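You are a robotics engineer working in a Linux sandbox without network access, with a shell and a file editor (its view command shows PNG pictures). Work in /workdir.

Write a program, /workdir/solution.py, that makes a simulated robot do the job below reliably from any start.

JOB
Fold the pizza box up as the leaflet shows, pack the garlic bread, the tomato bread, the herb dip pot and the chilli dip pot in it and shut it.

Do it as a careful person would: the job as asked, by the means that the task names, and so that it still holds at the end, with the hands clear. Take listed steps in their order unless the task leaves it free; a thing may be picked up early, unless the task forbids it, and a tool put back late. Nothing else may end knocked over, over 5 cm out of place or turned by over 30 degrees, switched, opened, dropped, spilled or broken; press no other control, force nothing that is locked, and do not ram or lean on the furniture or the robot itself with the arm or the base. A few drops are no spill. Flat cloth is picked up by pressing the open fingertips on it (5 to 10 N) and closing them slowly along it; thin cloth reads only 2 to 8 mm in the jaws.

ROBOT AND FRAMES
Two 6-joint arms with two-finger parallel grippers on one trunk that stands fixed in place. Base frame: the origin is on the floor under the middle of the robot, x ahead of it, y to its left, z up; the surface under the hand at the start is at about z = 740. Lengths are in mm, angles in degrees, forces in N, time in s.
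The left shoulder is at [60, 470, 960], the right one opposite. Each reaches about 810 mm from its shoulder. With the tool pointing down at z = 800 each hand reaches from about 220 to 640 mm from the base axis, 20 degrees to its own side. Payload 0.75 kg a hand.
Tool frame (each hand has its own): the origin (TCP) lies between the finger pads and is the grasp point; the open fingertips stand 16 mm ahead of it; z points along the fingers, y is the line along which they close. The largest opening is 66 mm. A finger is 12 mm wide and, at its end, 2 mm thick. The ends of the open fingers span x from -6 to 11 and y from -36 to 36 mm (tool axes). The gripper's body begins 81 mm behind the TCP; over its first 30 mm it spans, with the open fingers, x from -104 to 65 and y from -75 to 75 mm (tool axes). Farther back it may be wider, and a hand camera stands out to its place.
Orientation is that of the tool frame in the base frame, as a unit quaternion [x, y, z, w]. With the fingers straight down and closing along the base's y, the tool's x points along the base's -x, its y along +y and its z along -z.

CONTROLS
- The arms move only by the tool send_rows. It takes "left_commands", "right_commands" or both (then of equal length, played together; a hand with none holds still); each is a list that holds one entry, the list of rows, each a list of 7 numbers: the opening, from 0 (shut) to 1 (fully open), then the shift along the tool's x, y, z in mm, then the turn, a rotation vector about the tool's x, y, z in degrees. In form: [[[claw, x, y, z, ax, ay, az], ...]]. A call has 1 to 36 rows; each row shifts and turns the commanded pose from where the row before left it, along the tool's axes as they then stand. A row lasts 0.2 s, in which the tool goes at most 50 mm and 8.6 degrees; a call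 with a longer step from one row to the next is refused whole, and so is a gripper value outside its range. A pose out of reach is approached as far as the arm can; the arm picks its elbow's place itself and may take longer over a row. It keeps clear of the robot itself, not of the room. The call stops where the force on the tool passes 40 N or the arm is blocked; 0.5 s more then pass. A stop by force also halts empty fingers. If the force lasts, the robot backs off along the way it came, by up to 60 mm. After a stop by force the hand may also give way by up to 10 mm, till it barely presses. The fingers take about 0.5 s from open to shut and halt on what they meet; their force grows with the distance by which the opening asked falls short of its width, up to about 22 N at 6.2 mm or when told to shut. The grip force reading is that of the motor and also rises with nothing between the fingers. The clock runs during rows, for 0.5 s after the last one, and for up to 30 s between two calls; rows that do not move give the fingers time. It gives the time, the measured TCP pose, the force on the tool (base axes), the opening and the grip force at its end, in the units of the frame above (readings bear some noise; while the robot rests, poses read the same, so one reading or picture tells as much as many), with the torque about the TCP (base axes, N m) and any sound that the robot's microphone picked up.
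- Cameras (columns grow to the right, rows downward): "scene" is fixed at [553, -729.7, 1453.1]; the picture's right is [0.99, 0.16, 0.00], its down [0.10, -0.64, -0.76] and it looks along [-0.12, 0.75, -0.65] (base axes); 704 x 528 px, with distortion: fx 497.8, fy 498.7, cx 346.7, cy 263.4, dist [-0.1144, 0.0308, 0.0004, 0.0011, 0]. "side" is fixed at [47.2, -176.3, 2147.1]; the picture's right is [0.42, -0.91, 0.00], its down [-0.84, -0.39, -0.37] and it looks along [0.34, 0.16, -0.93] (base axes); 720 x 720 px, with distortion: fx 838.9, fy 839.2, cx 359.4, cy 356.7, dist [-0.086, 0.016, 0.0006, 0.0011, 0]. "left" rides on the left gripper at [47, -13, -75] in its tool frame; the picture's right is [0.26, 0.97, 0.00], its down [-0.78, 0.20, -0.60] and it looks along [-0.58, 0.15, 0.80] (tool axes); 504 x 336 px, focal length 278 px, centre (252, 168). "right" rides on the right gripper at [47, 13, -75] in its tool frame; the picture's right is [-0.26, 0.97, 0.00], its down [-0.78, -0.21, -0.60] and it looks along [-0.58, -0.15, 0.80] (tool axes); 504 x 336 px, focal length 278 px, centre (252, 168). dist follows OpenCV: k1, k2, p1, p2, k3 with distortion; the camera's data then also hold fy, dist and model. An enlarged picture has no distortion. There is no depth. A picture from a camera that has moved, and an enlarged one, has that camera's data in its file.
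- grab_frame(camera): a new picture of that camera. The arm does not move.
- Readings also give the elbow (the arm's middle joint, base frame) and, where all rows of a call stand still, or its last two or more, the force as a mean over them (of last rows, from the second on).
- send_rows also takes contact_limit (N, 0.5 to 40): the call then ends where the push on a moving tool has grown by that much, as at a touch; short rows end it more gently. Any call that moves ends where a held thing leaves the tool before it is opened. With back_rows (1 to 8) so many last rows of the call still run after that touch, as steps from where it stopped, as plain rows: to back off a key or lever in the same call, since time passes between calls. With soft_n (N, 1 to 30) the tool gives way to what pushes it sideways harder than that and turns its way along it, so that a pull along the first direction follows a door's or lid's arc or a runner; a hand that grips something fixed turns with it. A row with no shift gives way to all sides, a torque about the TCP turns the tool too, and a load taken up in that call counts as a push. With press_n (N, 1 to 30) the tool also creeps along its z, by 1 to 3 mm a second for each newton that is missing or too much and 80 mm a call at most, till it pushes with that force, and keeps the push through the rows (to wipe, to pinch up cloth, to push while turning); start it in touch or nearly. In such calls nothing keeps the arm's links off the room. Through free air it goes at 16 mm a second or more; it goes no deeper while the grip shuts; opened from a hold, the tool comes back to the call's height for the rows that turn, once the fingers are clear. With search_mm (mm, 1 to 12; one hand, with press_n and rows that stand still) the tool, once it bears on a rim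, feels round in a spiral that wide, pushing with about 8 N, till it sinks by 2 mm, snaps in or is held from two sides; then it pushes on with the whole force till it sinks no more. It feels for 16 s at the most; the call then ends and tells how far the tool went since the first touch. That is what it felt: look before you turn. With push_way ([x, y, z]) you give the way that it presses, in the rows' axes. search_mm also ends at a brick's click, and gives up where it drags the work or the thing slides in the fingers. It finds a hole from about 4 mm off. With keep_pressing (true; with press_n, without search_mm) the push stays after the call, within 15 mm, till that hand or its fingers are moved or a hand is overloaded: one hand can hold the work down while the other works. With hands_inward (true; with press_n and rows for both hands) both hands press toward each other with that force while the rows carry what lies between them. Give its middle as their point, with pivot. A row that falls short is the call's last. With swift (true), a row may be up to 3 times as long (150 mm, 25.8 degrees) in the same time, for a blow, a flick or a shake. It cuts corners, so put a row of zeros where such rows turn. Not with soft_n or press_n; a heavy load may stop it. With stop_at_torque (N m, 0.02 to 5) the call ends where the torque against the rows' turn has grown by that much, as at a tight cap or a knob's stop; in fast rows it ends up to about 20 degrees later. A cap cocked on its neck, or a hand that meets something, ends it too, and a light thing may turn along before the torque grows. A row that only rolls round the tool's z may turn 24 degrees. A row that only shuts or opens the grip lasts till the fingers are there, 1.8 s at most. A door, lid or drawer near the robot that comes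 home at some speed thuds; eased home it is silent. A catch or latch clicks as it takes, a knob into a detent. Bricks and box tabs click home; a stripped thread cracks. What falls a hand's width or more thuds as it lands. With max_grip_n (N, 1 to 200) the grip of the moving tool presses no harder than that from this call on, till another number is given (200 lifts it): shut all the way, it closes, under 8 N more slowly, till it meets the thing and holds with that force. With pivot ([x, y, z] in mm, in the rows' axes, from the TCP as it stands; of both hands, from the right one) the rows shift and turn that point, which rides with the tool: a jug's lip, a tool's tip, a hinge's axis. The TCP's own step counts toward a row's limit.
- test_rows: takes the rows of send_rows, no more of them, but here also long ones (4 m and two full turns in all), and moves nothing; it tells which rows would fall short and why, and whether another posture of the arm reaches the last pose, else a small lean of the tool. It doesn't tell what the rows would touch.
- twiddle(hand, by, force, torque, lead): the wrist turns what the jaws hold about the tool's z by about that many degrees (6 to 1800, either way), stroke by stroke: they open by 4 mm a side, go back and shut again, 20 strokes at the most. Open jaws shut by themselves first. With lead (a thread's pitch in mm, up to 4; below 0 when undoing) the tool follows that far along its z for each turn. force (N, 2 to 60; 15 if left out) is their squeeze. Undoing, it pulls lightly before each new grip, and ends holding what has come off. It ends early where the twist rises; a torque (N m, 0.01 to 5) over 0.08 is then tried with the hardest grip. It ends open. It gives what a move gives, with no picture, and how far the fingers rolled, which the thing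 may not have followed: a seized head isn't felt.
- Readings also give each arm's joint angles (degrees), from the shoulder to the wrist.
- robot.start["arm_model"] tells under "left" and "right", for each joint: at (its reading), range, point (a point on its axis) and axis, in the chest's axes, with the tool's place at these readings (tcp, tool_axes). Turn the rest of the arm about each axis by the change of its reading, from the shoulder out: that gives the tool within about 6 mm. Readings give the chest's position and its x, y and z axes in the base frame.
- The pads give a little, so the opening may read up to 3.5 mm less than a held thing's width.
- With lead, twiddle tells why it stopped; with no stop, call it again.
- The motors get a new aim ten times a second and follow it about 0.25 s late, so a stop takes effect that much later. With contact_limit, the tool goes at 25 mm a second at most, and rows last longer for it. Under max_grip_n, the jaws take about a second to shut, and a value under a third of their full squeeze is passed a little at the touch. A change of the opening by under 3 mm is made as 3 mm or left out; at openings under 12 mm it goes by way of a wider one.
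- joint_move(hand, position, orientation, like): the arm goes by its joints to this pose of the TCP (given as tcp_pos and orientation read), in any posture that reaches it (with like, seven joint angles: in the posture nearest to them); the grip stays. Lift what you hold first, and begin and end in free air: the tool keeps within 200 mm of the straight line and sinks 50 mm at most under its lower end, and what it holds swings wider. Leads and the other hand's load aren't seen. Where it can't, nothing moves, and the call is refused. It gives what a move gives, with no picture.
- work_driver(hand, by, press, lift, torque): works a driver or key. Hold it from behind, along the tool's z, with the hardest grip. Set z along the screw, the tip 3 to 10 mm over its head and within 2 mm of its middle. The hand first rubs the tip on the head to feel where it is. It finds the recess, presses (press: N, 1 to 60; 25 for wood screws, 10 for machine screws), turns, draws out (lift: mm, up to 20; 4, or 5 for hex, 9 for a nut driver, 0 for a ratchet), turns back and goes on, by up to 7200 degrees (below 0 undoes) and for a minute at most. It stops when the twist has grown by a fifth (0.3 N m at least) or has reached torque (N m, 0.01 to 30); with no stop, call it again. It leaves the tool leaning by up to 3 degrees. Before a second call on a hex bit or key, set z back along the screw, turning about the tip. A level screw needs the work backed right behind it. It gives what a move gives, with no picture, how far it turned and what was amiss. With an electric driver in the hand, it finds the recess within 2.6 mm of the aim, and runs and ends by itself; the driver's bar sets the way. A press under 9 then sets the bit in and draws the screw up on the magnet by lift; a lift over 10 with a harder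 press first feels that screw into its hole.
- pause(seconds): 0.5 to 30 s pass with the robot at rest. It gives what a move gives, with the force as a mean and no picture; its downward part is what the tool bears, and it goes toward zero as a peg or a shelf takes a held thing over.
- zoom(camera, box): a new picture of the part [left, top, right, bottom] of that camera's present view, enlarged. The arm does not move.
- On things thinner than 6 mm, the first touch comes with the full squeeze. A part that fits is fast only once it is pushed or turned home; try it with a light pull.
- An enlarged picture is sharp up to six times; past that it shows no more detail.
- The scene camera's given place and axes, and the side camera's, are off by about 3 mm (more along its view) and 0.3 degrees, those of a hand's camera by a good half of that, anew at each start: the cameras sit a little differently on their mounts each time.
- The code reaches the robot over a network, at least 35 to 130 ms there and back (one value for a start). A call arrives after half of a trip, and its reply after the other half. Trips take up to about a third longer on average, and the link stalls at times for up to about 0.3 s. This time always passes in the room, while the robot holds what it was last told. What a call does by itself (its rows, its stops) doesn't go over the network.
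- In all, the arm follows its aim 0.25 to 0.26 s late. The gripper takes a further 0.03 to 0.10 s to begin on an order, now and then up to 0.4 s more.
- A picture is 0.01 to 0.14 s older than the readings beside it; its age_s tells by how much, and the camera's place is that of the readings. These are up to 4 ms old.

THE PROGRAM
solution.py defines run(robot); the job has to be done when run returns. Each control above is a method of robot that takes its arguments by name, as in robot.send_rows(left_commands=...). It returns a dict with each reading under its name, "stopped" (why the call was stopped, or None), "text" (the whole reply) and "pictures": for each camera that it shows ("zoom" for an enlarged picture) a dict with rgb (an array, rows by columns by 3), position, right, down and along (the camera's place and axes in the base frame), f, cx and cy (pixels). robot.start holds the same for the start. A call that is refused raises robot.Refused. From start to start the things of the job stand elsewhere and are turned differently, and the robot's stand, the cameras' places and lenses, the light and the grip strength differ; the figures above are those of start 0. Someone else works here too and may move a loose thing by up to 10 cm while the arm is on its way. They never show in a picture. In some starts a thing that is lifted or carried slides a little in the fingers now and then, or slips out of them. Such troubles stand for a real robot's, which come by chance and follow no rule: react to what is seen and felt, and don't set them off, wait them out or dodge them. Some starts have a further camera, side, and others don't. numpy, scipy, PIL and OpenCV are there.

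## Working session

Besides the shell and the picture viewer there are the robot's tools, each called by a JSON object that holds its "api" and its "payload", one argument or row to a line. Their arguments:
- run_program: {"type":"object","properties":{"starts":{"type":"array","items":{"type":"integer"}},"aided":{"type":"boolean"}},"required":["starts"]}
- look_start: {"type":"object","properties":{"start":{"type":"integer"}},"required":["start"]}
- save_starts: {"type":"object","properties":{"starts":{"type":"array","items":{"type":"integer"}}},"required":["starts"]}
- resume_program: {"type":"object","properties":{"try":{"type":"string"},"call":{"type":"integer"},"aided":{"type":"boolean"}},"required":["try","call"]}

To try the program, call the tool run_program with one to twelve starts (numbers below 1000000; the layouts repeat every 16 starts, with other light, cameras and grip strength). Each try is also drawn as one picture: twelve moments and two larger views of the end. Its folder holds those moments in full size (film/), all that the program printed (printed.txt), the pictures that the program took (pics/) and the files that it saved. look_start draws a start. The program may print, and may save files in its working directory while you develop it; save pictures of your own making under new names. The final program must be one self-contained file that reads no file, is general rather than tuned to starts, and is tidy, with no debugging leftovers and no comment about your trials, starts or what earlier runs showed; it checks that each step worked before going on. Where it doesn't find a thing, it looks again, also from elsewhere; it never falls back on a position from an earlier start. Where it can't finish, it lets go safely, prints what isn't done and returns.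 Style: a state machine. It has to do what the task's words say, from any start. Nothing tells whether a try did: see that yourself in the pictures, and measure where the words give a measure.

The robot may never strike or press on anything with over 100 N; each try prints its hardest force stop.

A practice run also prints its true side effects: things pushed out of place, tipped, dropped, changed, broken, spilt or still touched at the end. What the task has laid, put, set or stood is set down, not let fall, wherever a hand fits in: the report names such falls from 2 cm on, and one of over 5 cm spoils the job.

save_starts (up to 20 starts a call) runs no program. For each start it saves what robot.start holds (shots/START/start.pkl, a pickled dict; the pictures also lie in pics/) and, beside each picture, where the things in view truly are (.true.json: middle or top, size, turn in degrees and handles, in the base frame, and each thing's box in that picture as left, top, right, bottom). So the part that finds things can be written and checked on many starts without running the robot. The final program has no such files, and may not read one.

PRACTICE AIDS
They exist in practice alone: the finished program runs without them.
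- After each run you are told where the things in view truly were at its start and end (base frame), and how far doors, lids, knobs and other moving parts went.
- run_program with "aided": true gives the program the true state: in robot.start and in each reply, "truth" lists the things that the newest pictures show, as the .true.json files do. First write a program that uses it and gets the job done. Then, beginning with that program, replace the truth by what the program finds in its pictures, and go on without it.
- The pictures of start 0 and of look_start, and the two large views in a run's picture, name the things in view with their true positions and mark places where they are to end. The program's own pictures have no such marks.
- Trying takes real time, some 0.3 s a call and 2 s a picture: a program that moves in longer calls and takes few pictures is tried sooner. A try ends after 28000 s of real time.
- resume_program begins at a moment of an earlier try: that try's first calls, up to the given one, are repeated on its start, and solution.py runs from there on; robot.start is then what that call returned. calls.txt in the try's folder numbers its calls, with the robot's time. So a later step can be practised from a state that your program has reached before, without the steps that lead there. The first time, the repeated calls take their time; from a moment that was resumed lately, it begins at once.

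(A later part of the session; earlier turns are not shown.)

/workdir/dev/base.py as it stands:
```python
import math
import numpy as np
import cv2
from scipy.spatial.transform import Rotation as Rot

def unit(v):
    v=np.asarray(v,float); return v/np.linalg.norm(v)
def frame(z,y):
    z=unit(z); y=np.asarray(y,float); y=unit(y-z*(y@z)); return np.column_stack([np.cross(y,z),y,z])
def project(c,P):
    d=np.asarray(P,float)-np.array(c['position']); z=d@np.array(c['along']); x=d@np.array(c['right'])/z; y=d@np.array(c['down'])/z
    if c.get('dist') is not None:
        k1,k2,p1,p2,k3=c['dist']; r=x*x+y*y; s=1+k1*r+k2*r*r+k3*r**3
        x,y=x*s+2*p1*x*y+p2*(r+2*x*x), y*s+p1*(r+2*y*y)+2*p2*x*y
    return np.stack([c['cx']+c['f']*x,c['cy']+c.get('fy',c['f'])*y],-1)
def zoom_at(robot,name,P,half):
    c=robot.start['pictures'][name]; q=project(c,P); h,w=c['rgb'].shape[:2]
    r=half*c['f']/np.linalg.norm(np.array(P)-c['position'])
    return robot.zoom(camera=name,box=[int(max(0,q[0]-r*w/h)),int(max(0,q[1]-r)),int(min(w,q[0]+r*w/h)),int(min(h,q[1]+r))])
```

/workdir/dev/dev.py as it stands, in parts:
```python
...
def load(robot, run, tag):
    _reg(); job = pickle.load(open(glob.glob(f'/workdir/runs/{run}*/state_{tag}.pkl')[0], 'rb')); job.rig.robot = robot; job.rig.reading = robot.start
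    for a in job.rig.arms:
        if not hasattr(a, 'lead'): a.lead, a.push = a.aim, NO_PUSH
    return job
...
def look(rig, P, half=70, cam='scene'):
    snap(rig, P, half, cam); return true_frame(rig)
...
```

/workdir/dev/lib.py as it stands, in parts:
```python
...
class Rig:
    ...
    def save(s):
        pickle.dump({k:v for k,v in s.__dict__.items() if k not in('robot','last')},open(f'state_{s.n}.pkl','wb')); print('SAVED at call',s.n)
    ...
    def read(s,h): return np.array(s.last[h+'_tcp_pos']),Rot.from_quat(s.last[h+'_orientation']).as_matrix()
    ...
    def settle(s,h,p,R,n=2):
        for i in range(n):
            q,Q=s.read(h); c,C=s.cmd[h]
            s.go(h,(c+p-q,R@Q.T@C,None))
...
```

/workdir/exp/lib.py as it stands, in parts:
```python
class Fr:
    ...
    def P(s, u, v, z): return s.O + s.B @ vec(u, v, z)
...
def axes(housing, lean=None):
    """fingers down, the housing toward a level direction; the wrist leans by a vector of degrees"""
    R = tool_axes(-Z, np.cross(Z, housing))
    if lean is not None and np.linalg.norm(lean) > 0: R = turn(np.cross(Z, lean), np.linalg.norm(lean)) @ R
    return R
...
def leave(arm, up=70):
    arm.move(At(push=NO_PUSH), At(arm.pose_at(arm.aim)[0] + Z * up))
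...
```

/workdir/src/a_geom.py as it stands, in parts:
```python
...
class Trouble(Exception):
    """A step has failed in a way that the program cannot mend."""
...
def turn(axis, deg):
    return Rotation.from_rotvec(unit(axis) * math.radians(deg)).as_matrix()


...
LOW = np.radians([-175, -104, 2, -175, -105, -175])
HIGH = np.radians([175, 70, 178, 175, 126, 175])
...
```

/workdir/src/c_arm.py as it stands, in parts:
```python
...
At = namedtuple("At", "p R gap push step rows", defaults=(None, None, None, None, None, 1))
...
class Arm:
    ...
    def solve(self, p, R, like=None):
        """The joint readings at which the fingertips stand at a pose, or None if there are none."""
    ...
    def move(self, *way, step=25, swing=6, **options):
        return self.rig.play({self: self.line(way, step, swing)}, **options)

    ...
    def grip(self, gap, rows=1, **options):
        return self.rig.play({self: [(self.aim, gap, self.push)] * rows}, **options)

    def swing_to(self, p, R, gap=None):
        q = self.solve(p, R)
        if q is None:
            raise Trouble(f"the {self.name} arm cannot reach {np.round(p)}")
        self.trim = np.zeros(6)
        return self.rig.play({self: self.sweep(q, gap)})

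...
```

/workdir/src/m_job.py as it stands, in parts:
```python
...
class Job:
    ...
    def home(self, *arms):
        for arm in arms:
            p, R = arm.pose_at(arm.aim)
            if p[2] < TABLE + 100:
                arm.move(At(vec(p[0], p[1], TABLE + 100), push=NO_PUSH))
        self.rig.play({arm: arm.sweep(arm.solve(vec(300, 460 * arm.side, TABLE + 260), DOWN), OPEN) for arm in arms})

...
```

```bash
cd /workdir && cat src/d_blank.py src/m_job.py; cat build.sh
```

```text
# ------------------------------------------------------------ the flat blank

HALF_OUTLINE = [
    [(0, 198.7), (32, 198.7), (35.5, 201.7), (65, 201.7), (69.5, 198.7), (85, 198.7), (88.5, 151), (88.5, 147.5)],
    [(95, 148), (95, 154.5), (127.5, 154.5), (137.5, 134), (137.5, 94), (139.5, 94), (139.5, -92), (137.5, -92),
     (137.3, -128), (127, -147), (95, -147)],
    [(87.5, -150), (94, -151), (100, -154.5), (110, -164.5), (118.7, -177), (127, -193.5), (127, -303.5),
     (87.5, -320), (87.5, -327), (82, -328), (70, -365.8), (0, -365.8)]]


def outline_points():
    """Points on the upper edge of the flat blank in its own frame, and their outward normals."""
    points, normals = [], []
    for run in HALF_OUTLINE:
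        for a, b in zip(np.array(run), np.array(run[1:])):
            length = np.linalg.norm(b - a)
            if length > 8:
                for t in np.arange(2.5, length - 2, 4) / length:
                    points.append([*(a + t * (b - a)), 3])
                    normals.append([(a - b)[1] / length, (b - a)[0] / length, 0])
    mirror = vec(-1, 1, 1)
    return np.r_[points, points * mirror], np.r_[normals, normals * mirror]


def top_view(view, image, corner, shape, mm, z, outside=np.nan):
    """The image as it lies on a level plane: index i runs along x and j along y."""
    i, j = np.indices(shape)
    P = np.stack([corner[0] + mm * i, corner[1] + mm * j, np.full(shape, z)], -1)
    return sample(image, view.project(P), outside=outside)


def search_blank(views):
    """Tries the blank's shape all over the table. Returns its middle, its turn and how well it fits."""
    corner, shape, mm = vec(-100, -750), (280, 400), 4.0
    evidence = np.zeros(shape, np.float32)
    for view in views:
        tint = warmth(view.rgb) / (view.rgb.sum(-1, dtype=np.float32) + 60)
        tint = np.nan_to_num(top_view(view, tint, corner, shape, mm, TABLE))
        evidence += np.clip((np.abs(tint) - 0.04) / 0.04, 0, 1) * np.sign(tint)
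    half = np.concatenate(HALF_OUTLINE)
    ring = np.r_[half, half[::-1] * [-1, 1]]
    best = (-1, None, None)
    for yaw in range(-180, 180, 3):
        inner = np.zeros((201, 201), np.uint8)
        cv2.fillPoly(inner, [np.round((ring @ turn(Z, yaw)[:2, :2].T)[:, ::-1] / mm + 100).astype(np.int32)], 1)
        rim = cv2.dilate(inner, np.ones((13, 13))) - inner
        border = inner - cv2.erode(inner, np.ones((13, 13)))
        kernel = inner / inner.sum() + border / border.sum() - 1.5 * rim / rim.sum()
        score = cv2.filter2D(evidence, -1, kernel.astype(np.float32), borderType=cv2.BORDER_CONSTANT)
        at = np.unravel_index(np.argmax(score), shape)
        if score[at] > best[0]:
            best = (score[at], vec(*(corner + mm * np.array(at)), TABLE), yaw)
    return best[1], best[2], best[0] / 3.5 / len(views)


def fit_to_blank(view, origin, yaw, about, reaches, spread):
    """Shifts and turns a camera about a point till the flat blank's outline fits its picture.

    Returns the correction, its information matrix and how many edge points fit."""
    P, N = outline_points()
    B = turn(Z, yaw)
    P, N = origin + P @ B.T, N @ B.T
    warm = warmth(view.rgb)
    hidden = cv2.dilate(((view.rgb.max(-1) < 75) & (np.abs(warm) < 14)).astype(np.uint8), np.ones((7, 7)))
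    x, prior = np.zeros(6), np.diag(1 / np.repeat(spread, 3)**2)
    for reach in reaches:
        seen = view.moved(x, about)
        Q = P - np.outer(((seen.p - P) * N).sum(1) > 0, 3 * Z)
        q, n = seen.normals(Q, np.cross(N, Z), N)
        offset, found = steps_down(warm, hidden, q, n, reach, 22)
        hits = q + offset[:, None] * n
        found &= (np.nan_to_num(sample(warm, hits + 2.5 * n), nan=99) < 30) & ((Q - seen.p) @ seen.R[:, 2] > 30)
        Q, n, hits = Q[found], n[found], hits[found]
        for _ in range(4):
            r, J = jacobian(lambda x: ((view.moved(x, about).project(Q) - hits) * n).sum(1), x)
            w = 1 / (1 + (6 * r / reach)**2)**2 / (0.2 * reach)**2
            information = J.T @ (J * w[:, None])
            x = x - np.linalg.solve(information + prior, J.T @ (w * r) + prior @ x)
    return x, information, int((np.abs(r) < 0.8).sum())


def calibrate(arm, shots, origin, yaw):
    """Fits the arm's build errors to pictures of the flat blank. Returns how many pictures agree."""
    arm.find_mount([view for view, _ in shots])
    for reaches, spread in (((45, 32, 22, 14, 8, 5, 3), (12, 5)), ((12, 6, 3, 3), (6, 1.5))):
        sightings = []
        for view, q in shots:
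            tcp, R = forward(arm.shoulder, q, arm.error)
            x, information, count = fit_to_blank(arm.in_room(view, q), origin, yaw, tcp, reaches, spread)
            if count > 40:
                doubt = np.linalg.inv(information + 1e-4 * np.eye(6)) + np.diag(np.repeat([0.35, 0.1], 3)**2)
                sightings.append((q, tcp + x[:3], from_rotvec(x[3:]) @ R, np.linalg.cholesky(np.linalg.inv(doubt)).T))
        if not sightings:
            return 0

        def misfit(e):
            poses = [forward(arm.shoulder, q, e) for q, *_ in sightings]
            return np.concatenate([weight @ np.r_[p - tcp, rotvec(R @ axes.T)]
                                   for (p, R), (_, tcp, axes, weight) in zip(poses, sightings)] + [e / ERROR_SPREAD])

        fit = least_squares(misfit, arm.error, loss="soft_l1", max_nfev=25)
        arm.error = fit.x
    misses = np.linalg.norm(fit.fun[:6 * len(sightings)].reshape(-1, 6), axis=1)
    DEBUG(arm.name, "calib", misses, arm.error, arm.mount)
    return int((misses < 5).sum())


# ------------------------------------------------------------------- the job

DOWN = tool_axes(-Z, Y)
# The hand's turn about the vertical, its pitch and roll, and the camera's distance from the blank.
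CALIBRATION_VIEWS = [(-135, 30, 0, 330), (-95, 15, 25, 290), (-60, 25, -15, 340), (-10, 0, 0, 280),
                     (0, 25, 20, 330), (50, 15, -25, 280), (95, 25, 10, 340), (135, 35, -10, 300)]


class Job:
    def __init__(self, robot):
        self.rig = Rig(robot)
        self.left, self.right = self.rig.arms
        self.fixed = {name: View(picture) for name, picture in robot.start["pictures"].items() if name not in HANDS}
        self.origin, self.yaw = None, None

    def home(self, *arms):
        for arm in arms:
            p, R = arm.pose_at(arm.aim)
            if p[2] < TABLE + 100:
                arm.move(At(vec(p[0], p[1], TABLE + 100), push=NO_PUSH))
        self.rig.play({arm: arm.sweep(arm.solve(vec(300, 460 * arm.side, TABLE + 260), DOWN), OPEN) for arm in arms})

    def grab(self, name):
        view = View(self.rig.call("grab_frame", camera=name)["pictures"][name])
        return view.placed(self.fixed[name].p, self.fixed[name].R)

    def enlarge(self, name, points, margin):
        """An enlarged picture from a fixed camera of the room around some points."""
        whole = self.fixed[name]
        q = whole.project(points)
        middle = (q.min(0) + q.max(0)) / 2
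        half = np.ptp(q, axis=0) / 2 + margin * whole.f[0] / np.linalg.norm(points.mean(0) - whole.p)
        half = whole.size * np.clip((half / whole.size).max(), 1 / 12, 0.5)
        middle = np.clip(middle, half, whole.size - half)
        box = np.r_[middle - half, middle + half].round().astype(int).tolist()
        return View(self.rig.call("zoom", camera=name, box=box)["pictures"]["zoom"]).placed(whole.p, whole.R)

    def survey(self):
        for arm in self.rig.arms:
            arm.resync()
        self.home(self.left, self.right)
        origin, yaw, score = search_blank([self.grab(name) for name in self.fixed])
        rim = origin + outline_points()[0] @ turn(Z, yaw).T
        close = {name: self.enlarge(name, rim, 25) for name in self.fixed}
        x, _, count = fit_to_blank(close["scene"], origin, yaw, origin, (20, 12, 8, 5, 3), (10, 1))
        self.origin, self.yaw = origin - x[:3] * [1, 1, 0], yaw - x[5]
        for name, view in close.items():
            x, _, count = fit_to_blank(view, self.origin, self.yaw, self.origin, (14, 8, 5, 3, 3), (6, 0.5))
            DEBUG(name, x, count)
            self.fixed[name] = self.fixed[name].moved(x, self.origin)
        for arm, v in ((self.left, 70), (self.right, -170)):
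            shots = []
            for spin, pitch, roll, distance in CALIBRATION_VIEWS:
                R = turn(Z, (spin - 42) * arm.side) @ DOWN @ turn(Y, pitch) @ turn(X, roll * arm.side)
                sight = R @ unit(vec(-0.45, 0.15 * arm.side, 0.8))
                p = self.origin + turn(Z, self.yaw) @ vec(0, v, 0) - distance * sight + R @ vec(-47, 0, 91)
                p[2] = max(p[2], TABLE + 110)
                p[0] = min(p[0], 520)
                q = arm.solve(p, R)
                while q is None or q[2] < 0.6:
                    p += 20 * unit(arm.shoulder - p)
                    q = arm.solve(p, R)
                self.rig.play({arm: arm.sweep(q)})
                shots.append((arm.raw_view(), arm.joints()))
            calibrate(arm, shots, self.origin, self.yaw)
            self.home(arm)

#!/bin/bash
# build.sh exp.py : dev build;  build.sh : final build
cd /workdir
if [ -n "$1" ]; then cat src/*.py dev/dev.py "$@" > solution.py; else cat src/*.py | python3 dev/strip.py > solution.py; fi
python3 -m py_compile solution.py
```

```bash
cd /workdir && cat dev/dev.py exp/lib.py dev/z.sh dev/mos.py dev/last.sh; ls exp runs; cat $(ls -t exp/e*.py | head -1)
```

```text
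# development helpers, appended after the src modules
import pickle, os, time, glob
from PIL import Image
np.set_printoptions(precision=1, suppress=True, linewidth=200)
def DEBUG(*a): print(*a)
_call = Rig.call
def _logged(self, control, **kw):
    r = _call(self, control, **kw)
    self.n = getattr(self, 'n', 0) + 1
    if 'truth' in r: self.tr = {t['name']: t for t in r['truth']}
    if r.get('stopped'): print('  STOP', self.reading['time_s'], r['stopped'][:150])
    for l in r['text'].split('\n'):
        if 'sound' in l.lower() or 'heard' in l.lower() or 'short' in l.lower(): print('  >>', self.reading['time_s'], l[:150])
    return r
Rig.call = _logged
import sys, types
def _reg():
    m = types.ModuleType('devmod'); sys.modules['devmod'] = m
    for k, v in list(globals().items()):
        if isinstance(v, type) and v.__module__ in (__name__, 'devmod'): v.__module__ = 'devmod'; setattr(m, k, v)
def save(job, tag):
    _reg(); rig = job.rig; robot = rig.robot; rig.call('pause', seconds=0.5); rig.robot = None
    pickle.dump(job, open(f'state_{tag}.pkl', 'wb')); rig.robot = robot
    print('SAVED', tag, 'call', rig.n, 't', rig.reading['time_s'])
def load(robot, run, tag):
    _reg(); job = pickle.load(open(glob.glob(f'/workdir/runs/{run}*/state_{tag}.pkl')[0], 'rb')); job.rig.robot = robot; job.rig.reading = robot.start
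    for a in job.rig.arms:
        if not hasattr(a, 'lead'): a.lead, a.push = a.aim, NO_PUSH
    return job
def angles(rig):
    T = getattr(rig, 'tr', {}); b = T.get('pizza box')
    sh = lambda k: ''.join(w[0] for w in k[10:].split()).upper() if k[10:] != 'lid' else 'LID'
    return f"box {b and (b['centre'], b['yaw'], b['tilt'])} " + ' '.join(f"{sh(k)}={t['now']}" for k, t in sorted(T.items()) if 'now' in t and k.startswith('pizza') and abs(t['now']) > 0.4)
def show(arm, tag='', frame=None):
    p, R = arm.pose(); a, A = arm.pose_at(arm.aim)
    o, B = frame if frame else (vec(0, 0, TABLE), np.eye(3))
    print(f"[{arm.rig.n} {arm.rig.reading['time_s']}] {tag} {arm.name[0]}", B.T @ (p - o), 'miss', B.T @ (p - a), 'F', B.T @ arm.read('contact_force'), 'w', arm.read('gripper_width'), arm.read('finger_force'), angles(arm.rig))
def snap(rig, P, half=150, cam='scene'):
    v = View(rig.pics0[cam]); q = v.project(np.array(P, float)); w, h = v.size
    r = half * v.f[0] / np.linalg.norm(P - v.p)
    return rig.call('zoom', camera=cam, box=[int(max(0, q[0] - r * w / h)), int(max(0, q[1] - r)), int(min(w, q[0] + r * w / h)), int(min(h, q[1] + r))])
def true_frame(rig):
    b = rig.tr['pizza box']; return vec(*b['centre'][:2], TABLE), turn(Z, b['yaw'] - 180)
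def look(rig, P, half=70, cam='scene'):
    snap(rig, P, half, cam); return true_frame(rig)
def pick_roll(arm, p, R):
    qs = [(arm.solve(p, A), A) for A in (R, R @ turn(Z, 180))]
    return min([x for x in qs if x[0] is not None], key=lambda x: abs(x[0][5]))[1]
class Fr:
    def __init__(s, O, B): s.O, s.B = O, B; s.U, s.V = B[:,0], B[:,1]
    def P(s, u, v, z): return s.O + s.B @ vec(u, v, z)
    def D(s, u, v, z): return s.B @ vec(u, v, z)
    def __iter__(s): return iter((s.O, s.B))
def axes(housing, lean=None):
    """fingers down, the housing toward a level direction; the wrist leans by a vector of degrees"""
    R = tool_axes(-Z, np.cross(Z, housing))
    if lean is not None and np.linalg.norm(lean) > 0: R = turn(np.cross(Z, lean), np.linalg.norm(lean)) @ R
    return R
def hold(arm, f, u, v, R, P=15, gap=50):
    arm.swing_to(f.P(u, v, 70), R, gap)
    arm.move(At(f.P(u, v, 8)), At(f.P(u, v, 3), step=3), At(push=-P * Z))
def leave(arm, up=70):
    arm.move(At(push=NO_PUSH), At(arm.pose_at(arm.aim)[0] + Z * up))
def raise_wall(job, arm, f, hinge, out, L, R, end, N=7, gap=66, r_end=34, dbg=True):
    off = -np.sign(R[:,1] @ out) * R[:,1] * (gap / 2 + .5)
    def pt(r, a): return hinge + out * (r * cos(a) + 1.5 * sin(a)) + Z * (r * sin(a) - 1.5 * cos(a))
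    arm.swing_to(pt(L + 5, 0) + off + 60 * Z, R, gap)
    arm.move(At(pt(L + 5, 0) + off + 6 * Z), At(pt(L + 5, 0) + off, step=3), At(push=-3 * Z))
    show(arm, 'down', f)
    arm.move(At(pt(L, 0) + off, step=3), At(push=-1 * Z - N * out))
    show(arm, 'edge', f)
    way = []
    for a in np.arange(10, end + 1, 10):
        k = np.clip((a - 30) / 40, 0, 1)
        way.append(At(pt(L + (r_end - L) * k, a) + off, push=-N * (1 - k) * (out * cos(a) + Z * sin(a))))
    arm.move(*way)
    look(job.rig, hinge, 130, 'side'); show(arm, f'at{end}', f)
    arm.move(At(pt(r_end + 5, end - 25) + off), At(pt(r_end + 5, end - 45) + off), At(pt(r_end + 50, end - 45) + off))
    look(job.rig, hinge, 130, 'side'); show(arm, 'off', f)
def pry(job, arm, edge, out, R, roll=40, N=11, P=18, swing=2.0, tilt=2.2):
    ax = np.cross(out, Z)
    R = turn(ax, -tilt) @ R
    p0 = edge - out * 30 + Z * (1.9 + 5.5 * abs(R[2, 0]))
    arm.swing_to(p0 + 60 * Z, R, 66)
    arm.move(At(p0 + 6 * Z)); arm.settle()
    arm.move(At(p0, step=4), At(push=-P * Z)); m = arm.read('wrist_torque') @ ax
    arm.grip(46, rows=1, max_grip_n=N)
    w = float(arm.read('gripper_width')); piv = p0 - out * w / 2
    o = [f"pry M{m:.2f} -> M{arm.read('wrist_torque') @ ax:.2f} w{w} f{arm.read('finger_force')} F{arm.read('contact_force')[2]:.0f}"]
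    for a0, a1 in ((0, roll / 2), (roll / 2, roll)):
        arm.move(*[At(piv + turn(ax, a) @ (p0 - piv), turn(ax, a) @ R) for a in np.linspace(a0, a1, 4)[1:]], swing=swing)
        o.append(f"| w{arm.read('gripper_width')} f{arm.read('finger_force')} F{arm.read('contact_force')[2]:.0f}")
    print(*o)
    arm.move(At(push=-8*Z), At(gap=66, rows=2), max_grip_n=200)
    p, R = arm.pose_at(arm.aim)
    arm.move(At(push=NO_PUSH), At(p - R[:, 2] * 25 + 30 * Z))
def push_over(job, arm, f, hinge, out, L, R, start, end, gap=66, r_end=32):
    off = -np.sign(R[:,1] @ out) * R[:,1] * (gap / 2 + .5)
    def pt(r, a, t=1.5): return hinge + out * (r * cos(a) + t * sin(a)) + Z * (r * sin(a) - t * cos(a))
    sink = min(14, L * sin(start) - 5)
    arm.swing_to(pt(L + 10, start) + off + 50 * Z, R, gap)
    way = [At(pt(L, start) + 10 * out + off - sink * Z), At(pt(L, start) + off - sink * Z)]
    for a in np.linspace(start, 80, 6)[1:]:
        way.append(At(pt(L - 3, a) + off - sink * Z))
    for a in np.linspace(90, end, 8):
        way.append(At(pt(r_end, a, 1.5 + 2 * max(0, -cos(a))) + off))
    arm.move(*way)
    look(job.rig, hinge, 130, 'side'); show(arm, f'at{end}', f)
    arm.move(*[At(pt(r_end + 3, a) + off) for a in np.linspace(end, 70, 6)[1:]], At(pt(r_end + 50, 75) + off))
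    f = Fr(*look(job.rig, hinge, 130, 'side')); show(arm, 'off', f)
    return f
#!/bin/bash
# z.sh cols width first count [pattern]: mosaic of the newest run's pictures
cd /workdir; d=${RUN:-$(ls -d runs/* | tail -1)}
python3 dev/mos.py $1 $2 $(ls $d/pics/*${5:-zoom}*.png | grep -v /000_ | tail -n $3 | head -${4:-99})
import sys
from PIL import Image,ImageDraw
# mos.py cols width files...
cols=int(sys.argv[1]); w=int(sys.argv[2]); fs=sys.argv[3:]
ims=[Image.open(f).convert('RGB') for f in fs]
ims=[i.resize((w,int(i.height*w/i.width)),Image.LANCZOS) for i in ims]
h=max(i.height for i in ims); rows=(len(ims)+cols-1)//cols
o=Image.new('RGB',(w*cols,h*rows))
for k,i in enumerate(ims):
    ImageDraw.Draw(i).text((3,3),fs[k].split('/')[-1],fill=(255,255,0)); o.paste(i,((k%cols)*w,(k//cols)*h))
o.save('/tmp/a.png')
#!/bin/bash
cd /workdir; for d in $(ls -d runs/$(ls runs | tail -1 | cut -c1-3)*); do echo $d; cat $d/printed.txt; done
exp:
e1.py
e2.py
e3.py
e4.py
e5.py
e6.py
e7.py
lib.py

runs:
002_start0
003_start0
004_start0
005_start3
005_start5
005_start7
006_start4
007_start0
008_start0
009_start0
010_start0
011_start0
012_start0
013_start0
014_start0
015_start0
016_start0
017_start0
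018_start0
019_start0
020_start0
021_start0
022_start0
def run(robot):
    job=load(robot,'021','walls'); rig=job.rig
    L,Rt=job.left,job.right; f=Fr(*look(rig,job.origin,150,'side'))
    leave(Rt); job.home(Rt); f=Fr(*look(rig,job.origin,150,'side'))
    out=f.U; ax=np.cross(out,Z); h=f.P(91.5,30,1.5); R=axes(-f.V,8*f.V)
    L.swing_to(h+80*Z+10*out,R,66); L.move(At(h+10*Z+10*out)); 
    L.move(At(h+10*Z,gap=30),step=3); L.grip(0,3); look(rig,h,100,'side'); show(L,'pinch',f)
    p0=h+10*Z
    for a in (0,10,20,30,40,50,40,30,20,10,0,-10,-20,-30):
        L.move(At(h+turn(ax,a)@(p0-h),turn(ax,a)@R),swing=3); look(rig,h,100,'side')
        print(a,f"real {rotvec(L.pose()[1]@R.T)@ax:.1f} M{L.read('wrist_torque')@ax:.2f} w{L.read('gripper_width')} f{L.read('finger_force')}",L.read('contact_force')@f.B,angles(rig))
    L.grip(50,2); leave(L); look(rig,h,100,'side'); show(L)
```

View /workdir/start0/pics/000_scene.png

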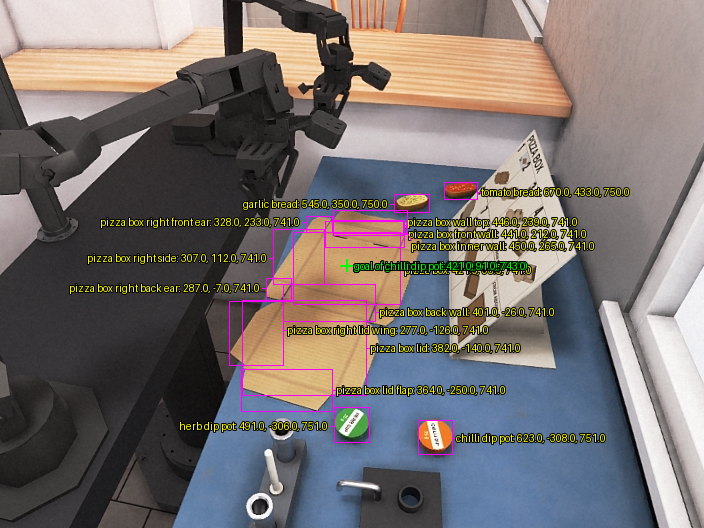

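```bash
cd /workdir && cat runs/022_start0/printed.txt; ls runs/00[2-5]*/ runs/002_start0/pics runs/003_start0/pics runs/004_start0/pics; cat shots/0/pics/000_scene.true.json | head -80
```

```text
[93 172.2] pinch l [93.  26.6 24.5] miss [ 1.5 -3.4 13. ] F [ 1.6 -1.6  3. ] w 2.2 21.9 box ([398.0, 98.0, 741.0], 176.0, 0) LS=87.8
0 real 0.8 M-0.19 w2.2 f21.9 [ 2.9 -0.5  0.8] box ([398.0, 98.0, 741.0], 176.0, 0) LS=88.0
10 real 10.8 M-0.29 w2.2 f21.8 [ 3.2 -3.5  4.8] box ([400.0, 97.0, 741.0], 176.0, 0) LS=97.5
20 real 20.9 M-0.23 w2.2 f22.2 [ 1.5 -2.4  3.9] box ([404.0, 96.0, 741.0], 176.0, 0) LS=108.0
30 real 30.7 M-0.17 w2.2 f22.4 [ 1.8 -2.2  4.2] box ([407.0, 95.0, 741.0], 176.0, 0) LS=118.4
40 real 40.8 M-0.07 w2.2 f21.9 [-1.7  1.   8.7] box ([409.0, 95.0, 741.0], 177.0, 0) LS=129.6
50 real 50.6 M-0.24 w2.2 f22.5 [ 1.3 -1.1  7.4] box ([410.0, 95.0, 741.0], 177.0, 0) LBE=-2.3 LFE=-2.3 LS=137.4
40 real 40.9 M-0.01 w2.0 f22.3 [-2.4  0.9  1.4] box ([410.0, 96.0, 741.0], 177.0, 0) LBE=-1.3 LFE=-1.3 LS=130.2
30 real 31.2 M0.06 w2.0 f21.7 [-4.2  2.8  7.9] box ([411.0, 96.0, 741.0], 177.0, 0) LBE=-1.3 LFE=-1.3 LS=120.9
20 real 21.3 M0.07 w2.0 f21.6 [-4.3  2.9  8.2] box ([411.0, 96.0, 741.0], 177.0, 0) LBE=-1.3 LFE=-1.3 LS=111.1
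10 real 11.6 M0.15 w2.0 f21.9 [-2.6  1.5  6.7] box ([409.0, 97.0, 741.0], 177.0, 0) LBE=-1.3 LFE=-1.3 LS=101.7
0 real 2.1 M0.11 w2.0 f21.7 [-2.   2.4  8. ] box ([407.0, 98.0, 741.0], 177.0, 0) LBE=-1.3 LFE=-1.2 LS=92.2
-10 real -8.4 M0.08 w2.0 f21.9 [-3.8  2.   7.7] box ([403.0, 99.0, 741.0], 177.0, 0) LBE=-1.2 LFE=-1.2 LS=81.7
Traceback (most recent call last):
  File "solution.py", line 725, in run
    L.move(At(h+turn(ax,a)@(p0-h),turn(ax,a)@R),swing=3); look(rig,h,100,'side')
    ~~~~~~^^^^^^^^^^^^^^^^^^^^^^^^^^^^^^^^^^^^^^^^^^^^^^
  File "solution.py", line 332, in move
    return self.rig.play({self: self.line(way, step, swing)}, **options)
                                ~~~~~~~~~^^^^^^^^^^^^^^^^^^
  File "solution.py", line 317, in line
    raise Trouble(f"the {self.name} arm cannot reach {np.round(p)}")
devmod.Trouble: the left arm cannot reach [497. 123. 751.]
runs/002_start0/:
calls.txt
film
film.png
pics
printed.txt
solution.py

runs/002_start0/pics:
000_left.json
000_left.png
000_right.json
000_right.png
000_scene.json
000_scene.png
000_side.json
000_side.png
001_zoom.json
001_zoom.png
002_zoom.json
002_zoom.png
003_zoom.json
003_zoom.png
004_zoom.json
004_zoom.png
005_zoom.json
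005_zoom.png
006_zoom.json
006_zoom.png
009_zoom.json
009_zoom.png
010_zoom.json
010_zoom.png
011_zoom.json
011_zoom.png
012_zoom.json
012_zoom.png
013_zoom.json
013_zoom.png

runs/003_start0/:
calls.txt
film
film.png
pics
printed.txt
solution.py

runs/003_start0/pics:
000_left.json
000_left.png
000_right.json
000_right.png
000_scene.json
000_scene.png
000_side.json
000_side.png
003_zoom.json
003_zoom.png
004_zoom.json
004_zoom.png
005_right.json
005_right.png
008_zoom.json
008_zoom.png
009_zoom.json
009_zoom.png
010_right.json
010_right.png
012_zoom.json
012_zoom.png
013_zoom.json
013_zoom.png
014_right.json
014_right.png

runs/004_start0/:
calls.txt
data.pkl
film
film.png
pics
printed.txt
solution.py

runs/004_start0/pics:
000_left.json
000_left.png
000_right.json
000_right.png
000_scene.json
000_scene.png
000_side.json
000_side.png
003_left.json
003_left.png
006_left.json
006_left.png
008_left.json
008_left.png
010_left.json
010_left.png
013_left.json
013_left.png
015_left.json
015_left.png
017_left.json
017_left.png
019_left.json
019_left.png
023_right.json
023_right.png
025_right.json
025_right.png
028_right.json
028_right.png
030_right.json
030_right.png
032_right.json
032_right.png
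035_right.json
035_right.png
037_right.json
037_right.png
040_right.json
040_right.png
042_right.json
042_right.png
045_right.json
045_right.png
047_right.json
047_right.png
049_right.json
049_right.png

runs/005_start3/:
calls.txt
data.pkl
film
film.png
pics
printed.txt
solution.py

runs/005_start5/:
calls.txt
data.pkl
film
film.png
pics
printed.txt
solution.py

runs/005_start7/:
calls.txt
data.pkl
film
film.png
pics
printed.txt
solution.py
{"time_s": 0.0, "things": [{"name": "pizza box", "centre": [421.0, 93.0, 741.0], "size": [183.0, 193.0, 3.0], "yaw": 170.0, "tilt": 0, "foot_top_z": [740.0, 743.0], "box": [293, 232, 400, 304]}, {"name": "garlic bread", "centre": [545.0, 350.0, 750.0], "size": [48.0, 89.0, 20.0], "yaw": -57.0, "tilt": 0, "foot_top_z": [740.0, 760.0], "box": [394, 194, 429, 212]}, {"name": "pizza box inside", "top": [421.0, 91.0, 743.0], "size": [156.0, 156.0], "yaw": 170.0}, {"name": "tomato bread", "centre": [670.0, 433.0, 750.0], "size": [48.0, 90.0, 20.0], "yaw": -63.0, "tilt": 0, "foot_top_z": [740.0, 760.0], "box": [444, 182, 477, 199]}, {"name": "herb dip pot", "centre": [491.0, -306.0, 751.0], "size": [53.0, 53.0, 22.0], "yaw": -114.0, "tilt": 0, "foot_top_z": [740.0, 762.0], "box": [334, 407, 369, 442]}, {"name": "chilli dip pot", "centre": [623.0, -308.0, 751.0], "size": [53.0, 53.0, 22.0], "yaw": -76.0, "tilt": 0, "foot_top_z": [740.0, 762.0], "box": [418, 420, 452, 454]}, {"name": "pizza box right front ear", "centre": [328.0, 233.0, 741.0], "handles": [[336.0, 254.0, 741.0]], "moves": "turns", "axis": [0.99, -0.17, 0.0], "pivot": [322.0, 204.0, 741.0], "now": -0.0, "shut_open": [90.0, 0.0], "box": [306, 216, 332, 232]}, {"name": "pizza box front wall", "centre": [441.0, 212.0, 741.0], "moves": "turns", "axis": [0.99, -0.17, 0.0], "pivot":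 [437.0, 188.0, 741.0], "now": -0.0, "shut_open": [90.0, 0.0], "box": [325, 221, 404, 247]}, {"name": "pizza box wall top", "centre": [446.0, 239.0, 741.0], "moves": "turns", "axis": [0.99, -0.17, 0.0], "pivot": [445.0, 235.0, 741.0], "now": -0.0, "shut_open": [90.0, 0.0], "box": [333, 220, 403, 235]}, {"name": "pizza box inner wall", "centre": [450.0, 265.0, 741.0], "handles": [[453.0, 281.0, 741.0]], "moves": "turns", "axis": [0.99, -0.17, 0.0], "pivot": [446.0, 242.0, 741.0], "now": 0.0, "shut_open": [90.0, 0.0], "box": [333, 210, 407, 233]}, {"name": "pizza box right side", "centre": [307.0, 112.0, 741.0], "moves": "turns", "axis": [0.17, 0.99, 0.0], "pivot": [331.0, 108.0, 741.0], "now": 0.0, "shut_open": [90.0, 0.0], "box": [273, 229, 324, 284]}, {"name": "pizza box lid", "centre": [382.0, -140.0, 741.0], "moves": "turns", "axis": [-0.99, 0.17, 0.0], "pivot": [397.0, -50.0, 741.0], "now": 0.0, "shut_open": [90.0, 0.0], "box": [242, 300, 366, 395]}, {"name": "pizza box right lid wing", "centre": [277.0, -126.0, 741.0], "handles": [[262.0, -135.0, 741.0]], "moves": "turns", "axis": [0.17, 0.99, 0.0], "pivot": [296.0, -126.0, 741.0], "now": 0.0, "shut_open": [90.0, 0.0], "box": [229, 301, 283, 365]}, {"name": "pizza box back wall", "centre": [401.0, -26.0, 741.0], "moves": "turns", "axis": [-0.99, 0.17, 0.0], "pivot": [405.0, -3.0, 741.0], "now": -0.0, "shut_open": [90.0, 0.0], "box": [283, 284, 375, 321]}, {"name": "pizza box right back ear", "centre": [287.0, -7.0, 741.0], "handles": [[288.0, -28.0, 741.0]], "moves": "turns", "axis": [-0.99, 0.17, 0.0], "pivot": [291.0, 20.0, 741.0], "now": 0.0, "shut_open": [90.0, 0.0], "box": [266, 278, 291, 301]}, {"name": "pizza box lid flap", "centre": [364.0, -250.0, 741.0], "handles": [[361.0, -262.0, 741.0]], "moves": "turns",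 "axis": [-0.99, 0.17, 0.0], "pivot": [367.0, -230.0, 741.0], "now": 0.0, "shut_open": [90.0, 0.0], "box": [241, 369, 332, 411]}]}
```

```bash
cd /workdir && python3 dev/mos.py 2 700 runs/002_start0/pics/00[1-4]_zoom.png
```

```text
(no output)
```

View /tmp/a.png

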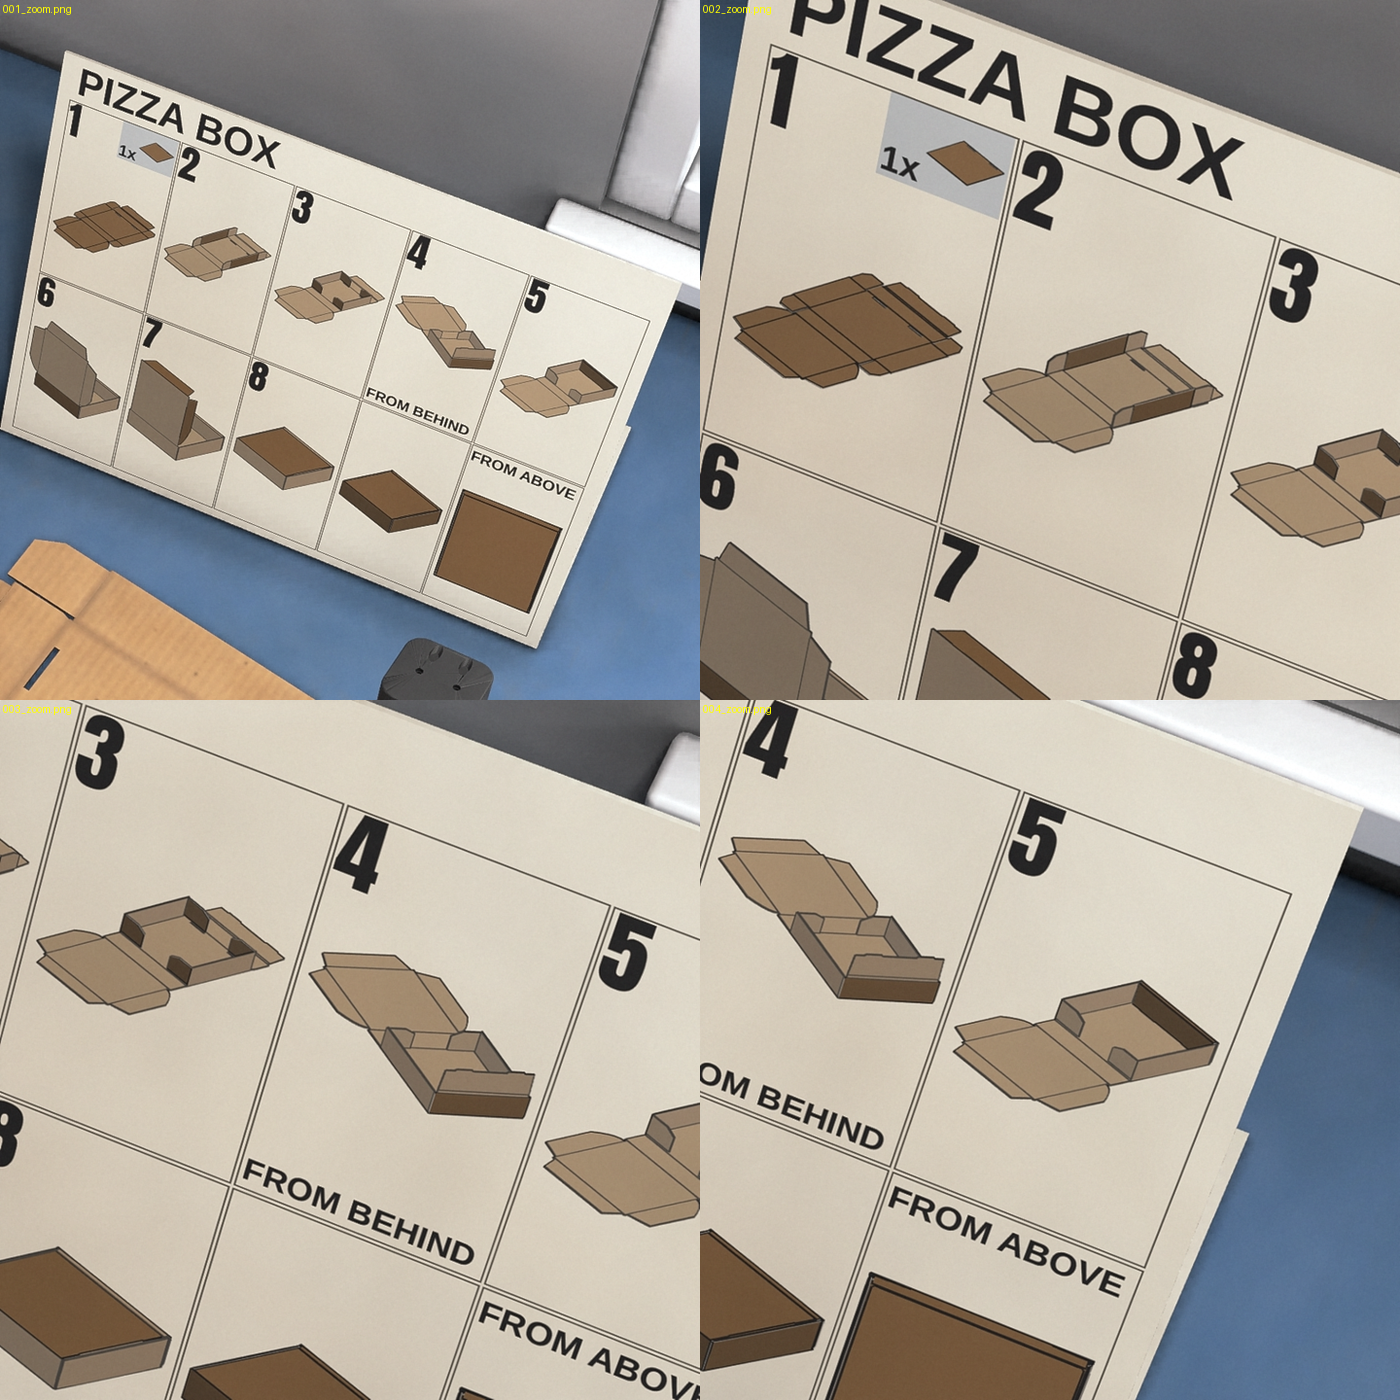

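```bash
cd /workdir && cat >> exp/lib.py <<'EOF'
def ease(arm, q):
    """how much room a posture has, in degrees"""
    if q is None: return -1
    d = np.degrees(q)
    return min((d - np.degrees(LOW)).min(), (np.degrees(HIGH) - d).min(), d[4] - 5, (d[2] - 25) * 0.8, 25)
def choose(arm, options, poses):
    """options: (cost, R); poses(R) -> list of (p, R)"""
    best = None
    for cost, R in options:
        q, room = None, 99
        for p, A in poses(R):
            q = arm.solve(p, A, q); room = min(room, ease(arm, q))
            if q is None: break
        if room > 0 and (best is None or room - cost > best[0]): best = (room - cost, R, cost, room)
    if best is None: raise Trouble('no posture')
    return best[1]
def across(out, leans=(0, 8, 16, 24, 32)):
    ax = np.cross(out, Z)
    return [(0.6 * abs(l), turn(out, l) @ axes(s * ax)) for s in (1, -1) for l in sorted(set(leans) | {-x for x in leans})]
class Nut:
    def __init__(s, arm, anchor, out, P=22, top=42):
        s.arm, s.a, s.out, s.ax, s.P = arm, anchor, out, np.cross(out, Z), P
        s.R = choose(arm, across(out), lambda R: [s.pose(f, w, R) for f, w in ((-3, 66), (top / 2, 60), (top, 55), (top, 5))])
        s.a = anchor + Z * 5.5 * abs(s.R[2, 0])
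        print('lean', np.degrees(np.arcsin(s.R[2, 0])).round(), 'q', np.degrees(arm.solve(*s.pose(0, 66))))
    def pose(s, f, w, R=None):
        T = turn(s.ax, f)
        return s.a + T @ s.out * w / 2, T @ (s.R if R is None else R)
    def w(s): return float(s.arm.read('gripper_width'))
    def st(s):
        a = s.arm; p, R = a.pose(); tip = p - np.sign(R[:, 1] @ s.out) * R[:, 1] * s.w() / 2 - s.a
        return f"w{s.w():.0f} f{a.read('finger_force'):.0f} M{a.read('wrist_torque') @ s.ax:.2f} F({a.read('contact_force') @ s.out:.0f},{a.read('contact_force')[2]:.0f}) tip({tip @ s.out:.1f},{tip[2]:.1f})"
def ang(rig, P, key):
    look(rig, P, 110, 'side'); t = rig.tr['pizza box ' + key]; b = rig.tr['pizza box']
    return f"A={t['now']} @{b['centre'][0]:.0f},{b['centre'][1]:.0f},{b['yaw']:.0f}"
EOF
cat > exp/e8.py <<'EOF'
def wall(job, s, key):
    rig=job.rig; L=job.left; f=Fr(*look(rig,job.origin,150,'side'))
    out=s*f.U; h=f.P(s*91.5,20,3); n=Nut(L,h-out*16,out)
    p,R=n.pose(-4.5,66); p=p+out*5+Z*1.2
    L.swing_to(p+60*Z,R,66); L.move(At(p+6*Z)); L.settle()
    L.move(At(p,step=4),At(push=-4*Z)); print('down',n.st())
    L.move(At(p-out*7,step=3)); print('slid',n.st(),ang(rig,h,key)); n.a=n.a-2*out
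    L.move(At(*n.pose(-2.3,66),push=-n.P*Z,rows=3)); print('press',n.st())
    for k,(N,fs) in enumerate(((12,(2,8,18,30,40)),(12,(10,20,30,40)),(12,(10,20,30,40)))):
        L.grip(0,max_grip_n=N); print('grip',n.st(),ang(rig,h,key))
        for fi in fs:
            L.move(At(*n.pose(fi,n.w()))); print(fi,n.st(),ang(rig,h,key))
        if n.w()<20: break
        L.move(At(*n.pose(40,66),gap=66,rows=3),At(*n.pose(-2,66)),max_grip_n=200); print('back',n.st(),ang(rig,h,key))
    L.move(At(*n.pose(40,40),gap=40,rows=3),At(*n.pose(10,60),gap=60),max_grip_n=200)
    leave(L); print('off',ang(rig,h,key))
    for d in (28,36,44):
        f=Fr(*look(rig,job.origin,150,'side')); out=s*f.U; h=f.P(s*91.5,20,3); n=Nut(L,h-out*d,out)
        p,R=n.pose(15,66); L.swing_to(p+60*Z,R,66); L.move(At(p+6*Z),At(p,step=4),At(push=-15*Z)); print('d',d,n.st(),ang(rig,h,key))
        L.move(At(*n.pose(35,56),gap=56,rows=3),At(*n.pose(40,10),gap=6,rows=8)); print('shut',n.st(),ang(rig,h,key))
        L.move(At(*n.pose(35,56),gap=56,rows=5),At(*n.pose(15,66),gap=66,rows=3)); leave(L); print('off',ang(rig,h,key))
def run(robot):
    job=load(robot,'009','cal')
    wall(job,-1,'right side')
    wall(job,1,'left side')
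    job.home(job.left); save(job,'walls')
EOF
./build.sh exp/lib.py exp/e8.py
```

```text
(no output)
```

{"api": "resume_program", "payload": {
  "try": "009_start0",
  "call": 42,
  "aided": true
}}

```text
start 0: the program crashed; ended at 151 s after 77 calls; force stops 0; side effects: none; picture: runs/023_start0/film.png
truly, at the start (base frame, mm): pizza box middle [421.0, 93.0, 741.0], turned 170.0 degrees; garlic bread middle [545.0, 350.0, 750.0], turned -57.0 degrees; pizza box inside top [421.0, 91.0, 743.0], turned 170.0 degrees; tomato bread middle [670.0, 433.0, 750.0], turned -63.0 degrees; herb dip pot middle [491.0, -306.0, 751.0], turned -114.0 degrees; chilli dip pot middle [623.0, -308.0, 751.0], turned -76.0 degrees; pizza box right front ear middle [328.0, 233.0, 741.0], turned to -0.0 degrees (shut 90.0, open 0.0); pizza box front wall middle [441.0, 212.0, 741.0], turned to -0.0 degrees (shut 90.0, open 0.0); pizza box wall top middle [446.0, 239.0, 741.0], turned to -0.0 degrees (shut 90.0, open 0.0); pizza box inner wall middle [450.0, 265.0, 741.0], turned to 0.0 degrees (shut 90.0, open 0.0); pizza box right side middle [307.0, 112.0, 741.0], turned to 0.0 degrees (shut 90.0, open 0.0); pizza box lid middle [382.0, -140.0, 741.0], turned to 0.0 degrees (shut 90.0, open 0.0); pizza box right lid wing middle [277.0, -126.0, 741.0], turned to 0.0 degrees (shut 90.0, open 0.0); pizza box back wall middle [401.0, -26.0, 741.0], turned to -0.0 degrees (shut 90.0, open 0.0); pizza box right back ear middle [287.0, -7.0, 741.0], turned to 0.0 degrees (shut 90.0, open 0.0); pizza box lid flap middle [364.0, -250.0, 741.0], turned to 0.0 degrees (shut 90.0, open 0.0)
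truly, at the end (base frame, mm): pizza box middle [439.0, 79.0, 741.0], turned 170.0 degrees; garlic bread middle [545.0, 350.0, 750.0], turned -57.0 degrees; pizza box inside top [439.0, 77.0, 743.0], turned 170.0 degrees; tomato bread middle [670.0, 433.0, 750.0], turned -63.0 degrees; herb dip pot middle [491.0, -306.0, 751.0], turned -114.0 degrees; chilli dip pot middle [623.0, -308.0, 751.0], turned -76.0 degrees; pizza box left side middle [553.0, 58.0, 742.0], turned to 0.3 degrees (shut 90.0, open 0.0); pizza box left front ear middle [575.0, 179.0, 742.0], turned to 0.2 degrees (shut 90.0, open 0.0); pizza box front wall middle [461.0, 198.0, 742.0], turned to 0.3 degrees (shut 90.0, open 0.0); pizza box left back ear middle [531.0, -60.0, 742.0], turned to 0.6 degrees (shut 90.0, open 0.0); pizza box leaflet middle [739.0, 76.0, 873.0], turned -89.0 degrees; pizza box wall top middle [466.0, 225.0, 742.0], turned to -0.1 degrees (shut 90.0, open 0.0); pizza box inner wall middle [470.0, 251.0, 742.0], turned to -0.0 degrees (shut 90.0, open 0.0); pizza box back wall middle [418.0, -40.0, 741.0], turned to -0.0 degrees (shut 90.0, open 0.0); pizza box right side middle [328.0, 99.0, 753.0], turned to 28.9 degrees (shut 90.0, open 0.0); pump barrel middle [405.0, -492.0, 794.0], turned -90.0 degrees
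truly, parts that move: pizza box right front ear turns from 90 (shut) to 0 (open) degrees: -0 at the start, -0 to -0 on the way, -0 at the end; pizza box front wall turns from 90 (shut) to 0 (open) degrees: -0 at the start, -0 to 0.7 on the way, 0.3 at the end; pizza box wall top turns from 90 (shut) to 0 (open) degrees: -0 at the start, -0.1 to -0 on the way, -0.1 at the end; pizza box inner wall turns from 90 (shut) to 0 (open) degrees: 0 at the start, 0 to 0 on the way, -0 at the end; pizza box right side turns from 90 (shut) to 0 (open) degrees: 0 at the start, 0 to 75.7 on the way, 28.9 at the end; pizza box lid turns from 90 (shut) to 0 (open) degrees: 0 at the start, 0 to 0 on the way, 0 at the end; pizza box right lid wing turns from 90 (shut) to 0 (open) degrees: 0 at the start, 0 to 0 on the way, 0 at the end; pizza box back wall turns from 90 (shut) to 0 (open) degrees: -0 at the start, -0 to 0.2 on the way, -0 at the end
4,22) tip(7.9,-0.7) A=12.8 @421,93,170
18 w53 f11 M-0.71 F(5,25) tip(7.7,-0.7) A=24.7 @421,93,170
30 w50 f8 M-0.52 F(5,24) tip(9.1,-0.5) A=37.7 @421,93,170
40 w44 f9 M-0.38 F(10,24) tip(14.9,-0.0) A=44.8 @421,93,170
back w64 f0 M-0.85 F(7,32) tip(11.4,-1.1) A=17.2 @425,91,170
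grip w43 f11 M-0.53 F(-2,22) tip(11.9,-0.9) A=17.1 @424,91,170
10 w43 f11 M-0.60 F(9,27) tip(11.3,-1.0) A=31.1 @424,91,170
20 w43 f10 M-0.59 F(9,27) tip(11.3,-0.7) A=41.2 @424,91,170
30 w43 f11 M-0.54 F(9,26) tip(10.5,-0.7) A=51.5 @425,91,170
40 w42 f10 M-0.39 F(8,26) tip(10.1,-0.3) A=62.0 @425,91,170
back w64 f0 M-0.79 F(5,29) tip(8.7,-1.0) A=28.6 @425,90,170
grip w40 f11 M-0.50 F(-4,23) tip(12.4,-0.7) A=28.9 @423,91,170
10 w38 f11 M-0.31 F(7,28) tip(12.2,-0.6) A=43.6 @423,91,170
20 w38 f11 M-0.45 F(9,28) tip(11.8,-0.7) A=53.8 @423,91,170
30 w37 f10 M-0.41 F(10,28) tip(11.5,-0.6) A=64.7 @423,91,170
40 w36 f10 M-0.31 F(10,26) tip(11.0,-0.3) A=75.7 @423,91,170
back w64 f0 M-0.90 F(7,33) tip(9.9,-1.0) A=37.7 @424,91,170
off A=30.0 @426,90,170
lean 0.0 q [ -52.3   35.6   99.     1.2   44.9 -134.8]
d 28 w66 f0 M-0.36 F(1,16) tip(1.7,-0.7) A=27.3 @428,89,170
shut w41 f21 M-0.25 F(15,31) tip(-0.7,2.0) A=48.2 @451,75,168
off A=34.0 @449,78,169
lean 24.0 q [-40.8  35.5 104.1 -37.4  33.7 -91.1]
d 36 w65 f0 M-0.38 F(-3,16) tip(-0.6,-0.8) A=28.0 @449,78,169
shut w6 f0 M0.12 F(11,22) tip(10.1,-1.1) A=28.5 @438,83,170
off A=28.6 @445,77,169
lean 24.0 q [-40.7  36.  102.9 -36.9  34.3 -91.7]
d 44 w65 f0 M-0.45 F(-2,16) tip(-3.6,-1.0) A=28.6 @445,77,169
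shut w7 f0 M0.25 F(5,17) tip(9.1,-0.9) A=28.8 @433,83,170
off A=28.9 @439,79,170
lean 32.0 q [-29.2  64.3  47.  -33.3  61.4 -97. ]
Traceback (most recent call last):
  File "solution.py", line 775, in run
    wall(job,1,'left side')
    ~~~~^^^^^^^^^^^^^^^^^^^
  File "solution.py", line 755, in wall
    L.swing_to(p+60*Z,R,66); L.move(At(p+6*Z)); L.settle()
                             ~~~~~~^^^^^^^^^^^
  File "solution.py", line 332, in move
    return self.rig.play({self: self.line(way, step, swing)}, **options)
                                ~~~~~~~~~^^^^^^^^^^^^^^^^^^
  File "solution.py", line 317, in line
    raise Trouble(f"the {self.name} arm cannot reach {np.round(p)}")
devmod.Trouble: the left arm cannot reach [554.  79. 751.]
```

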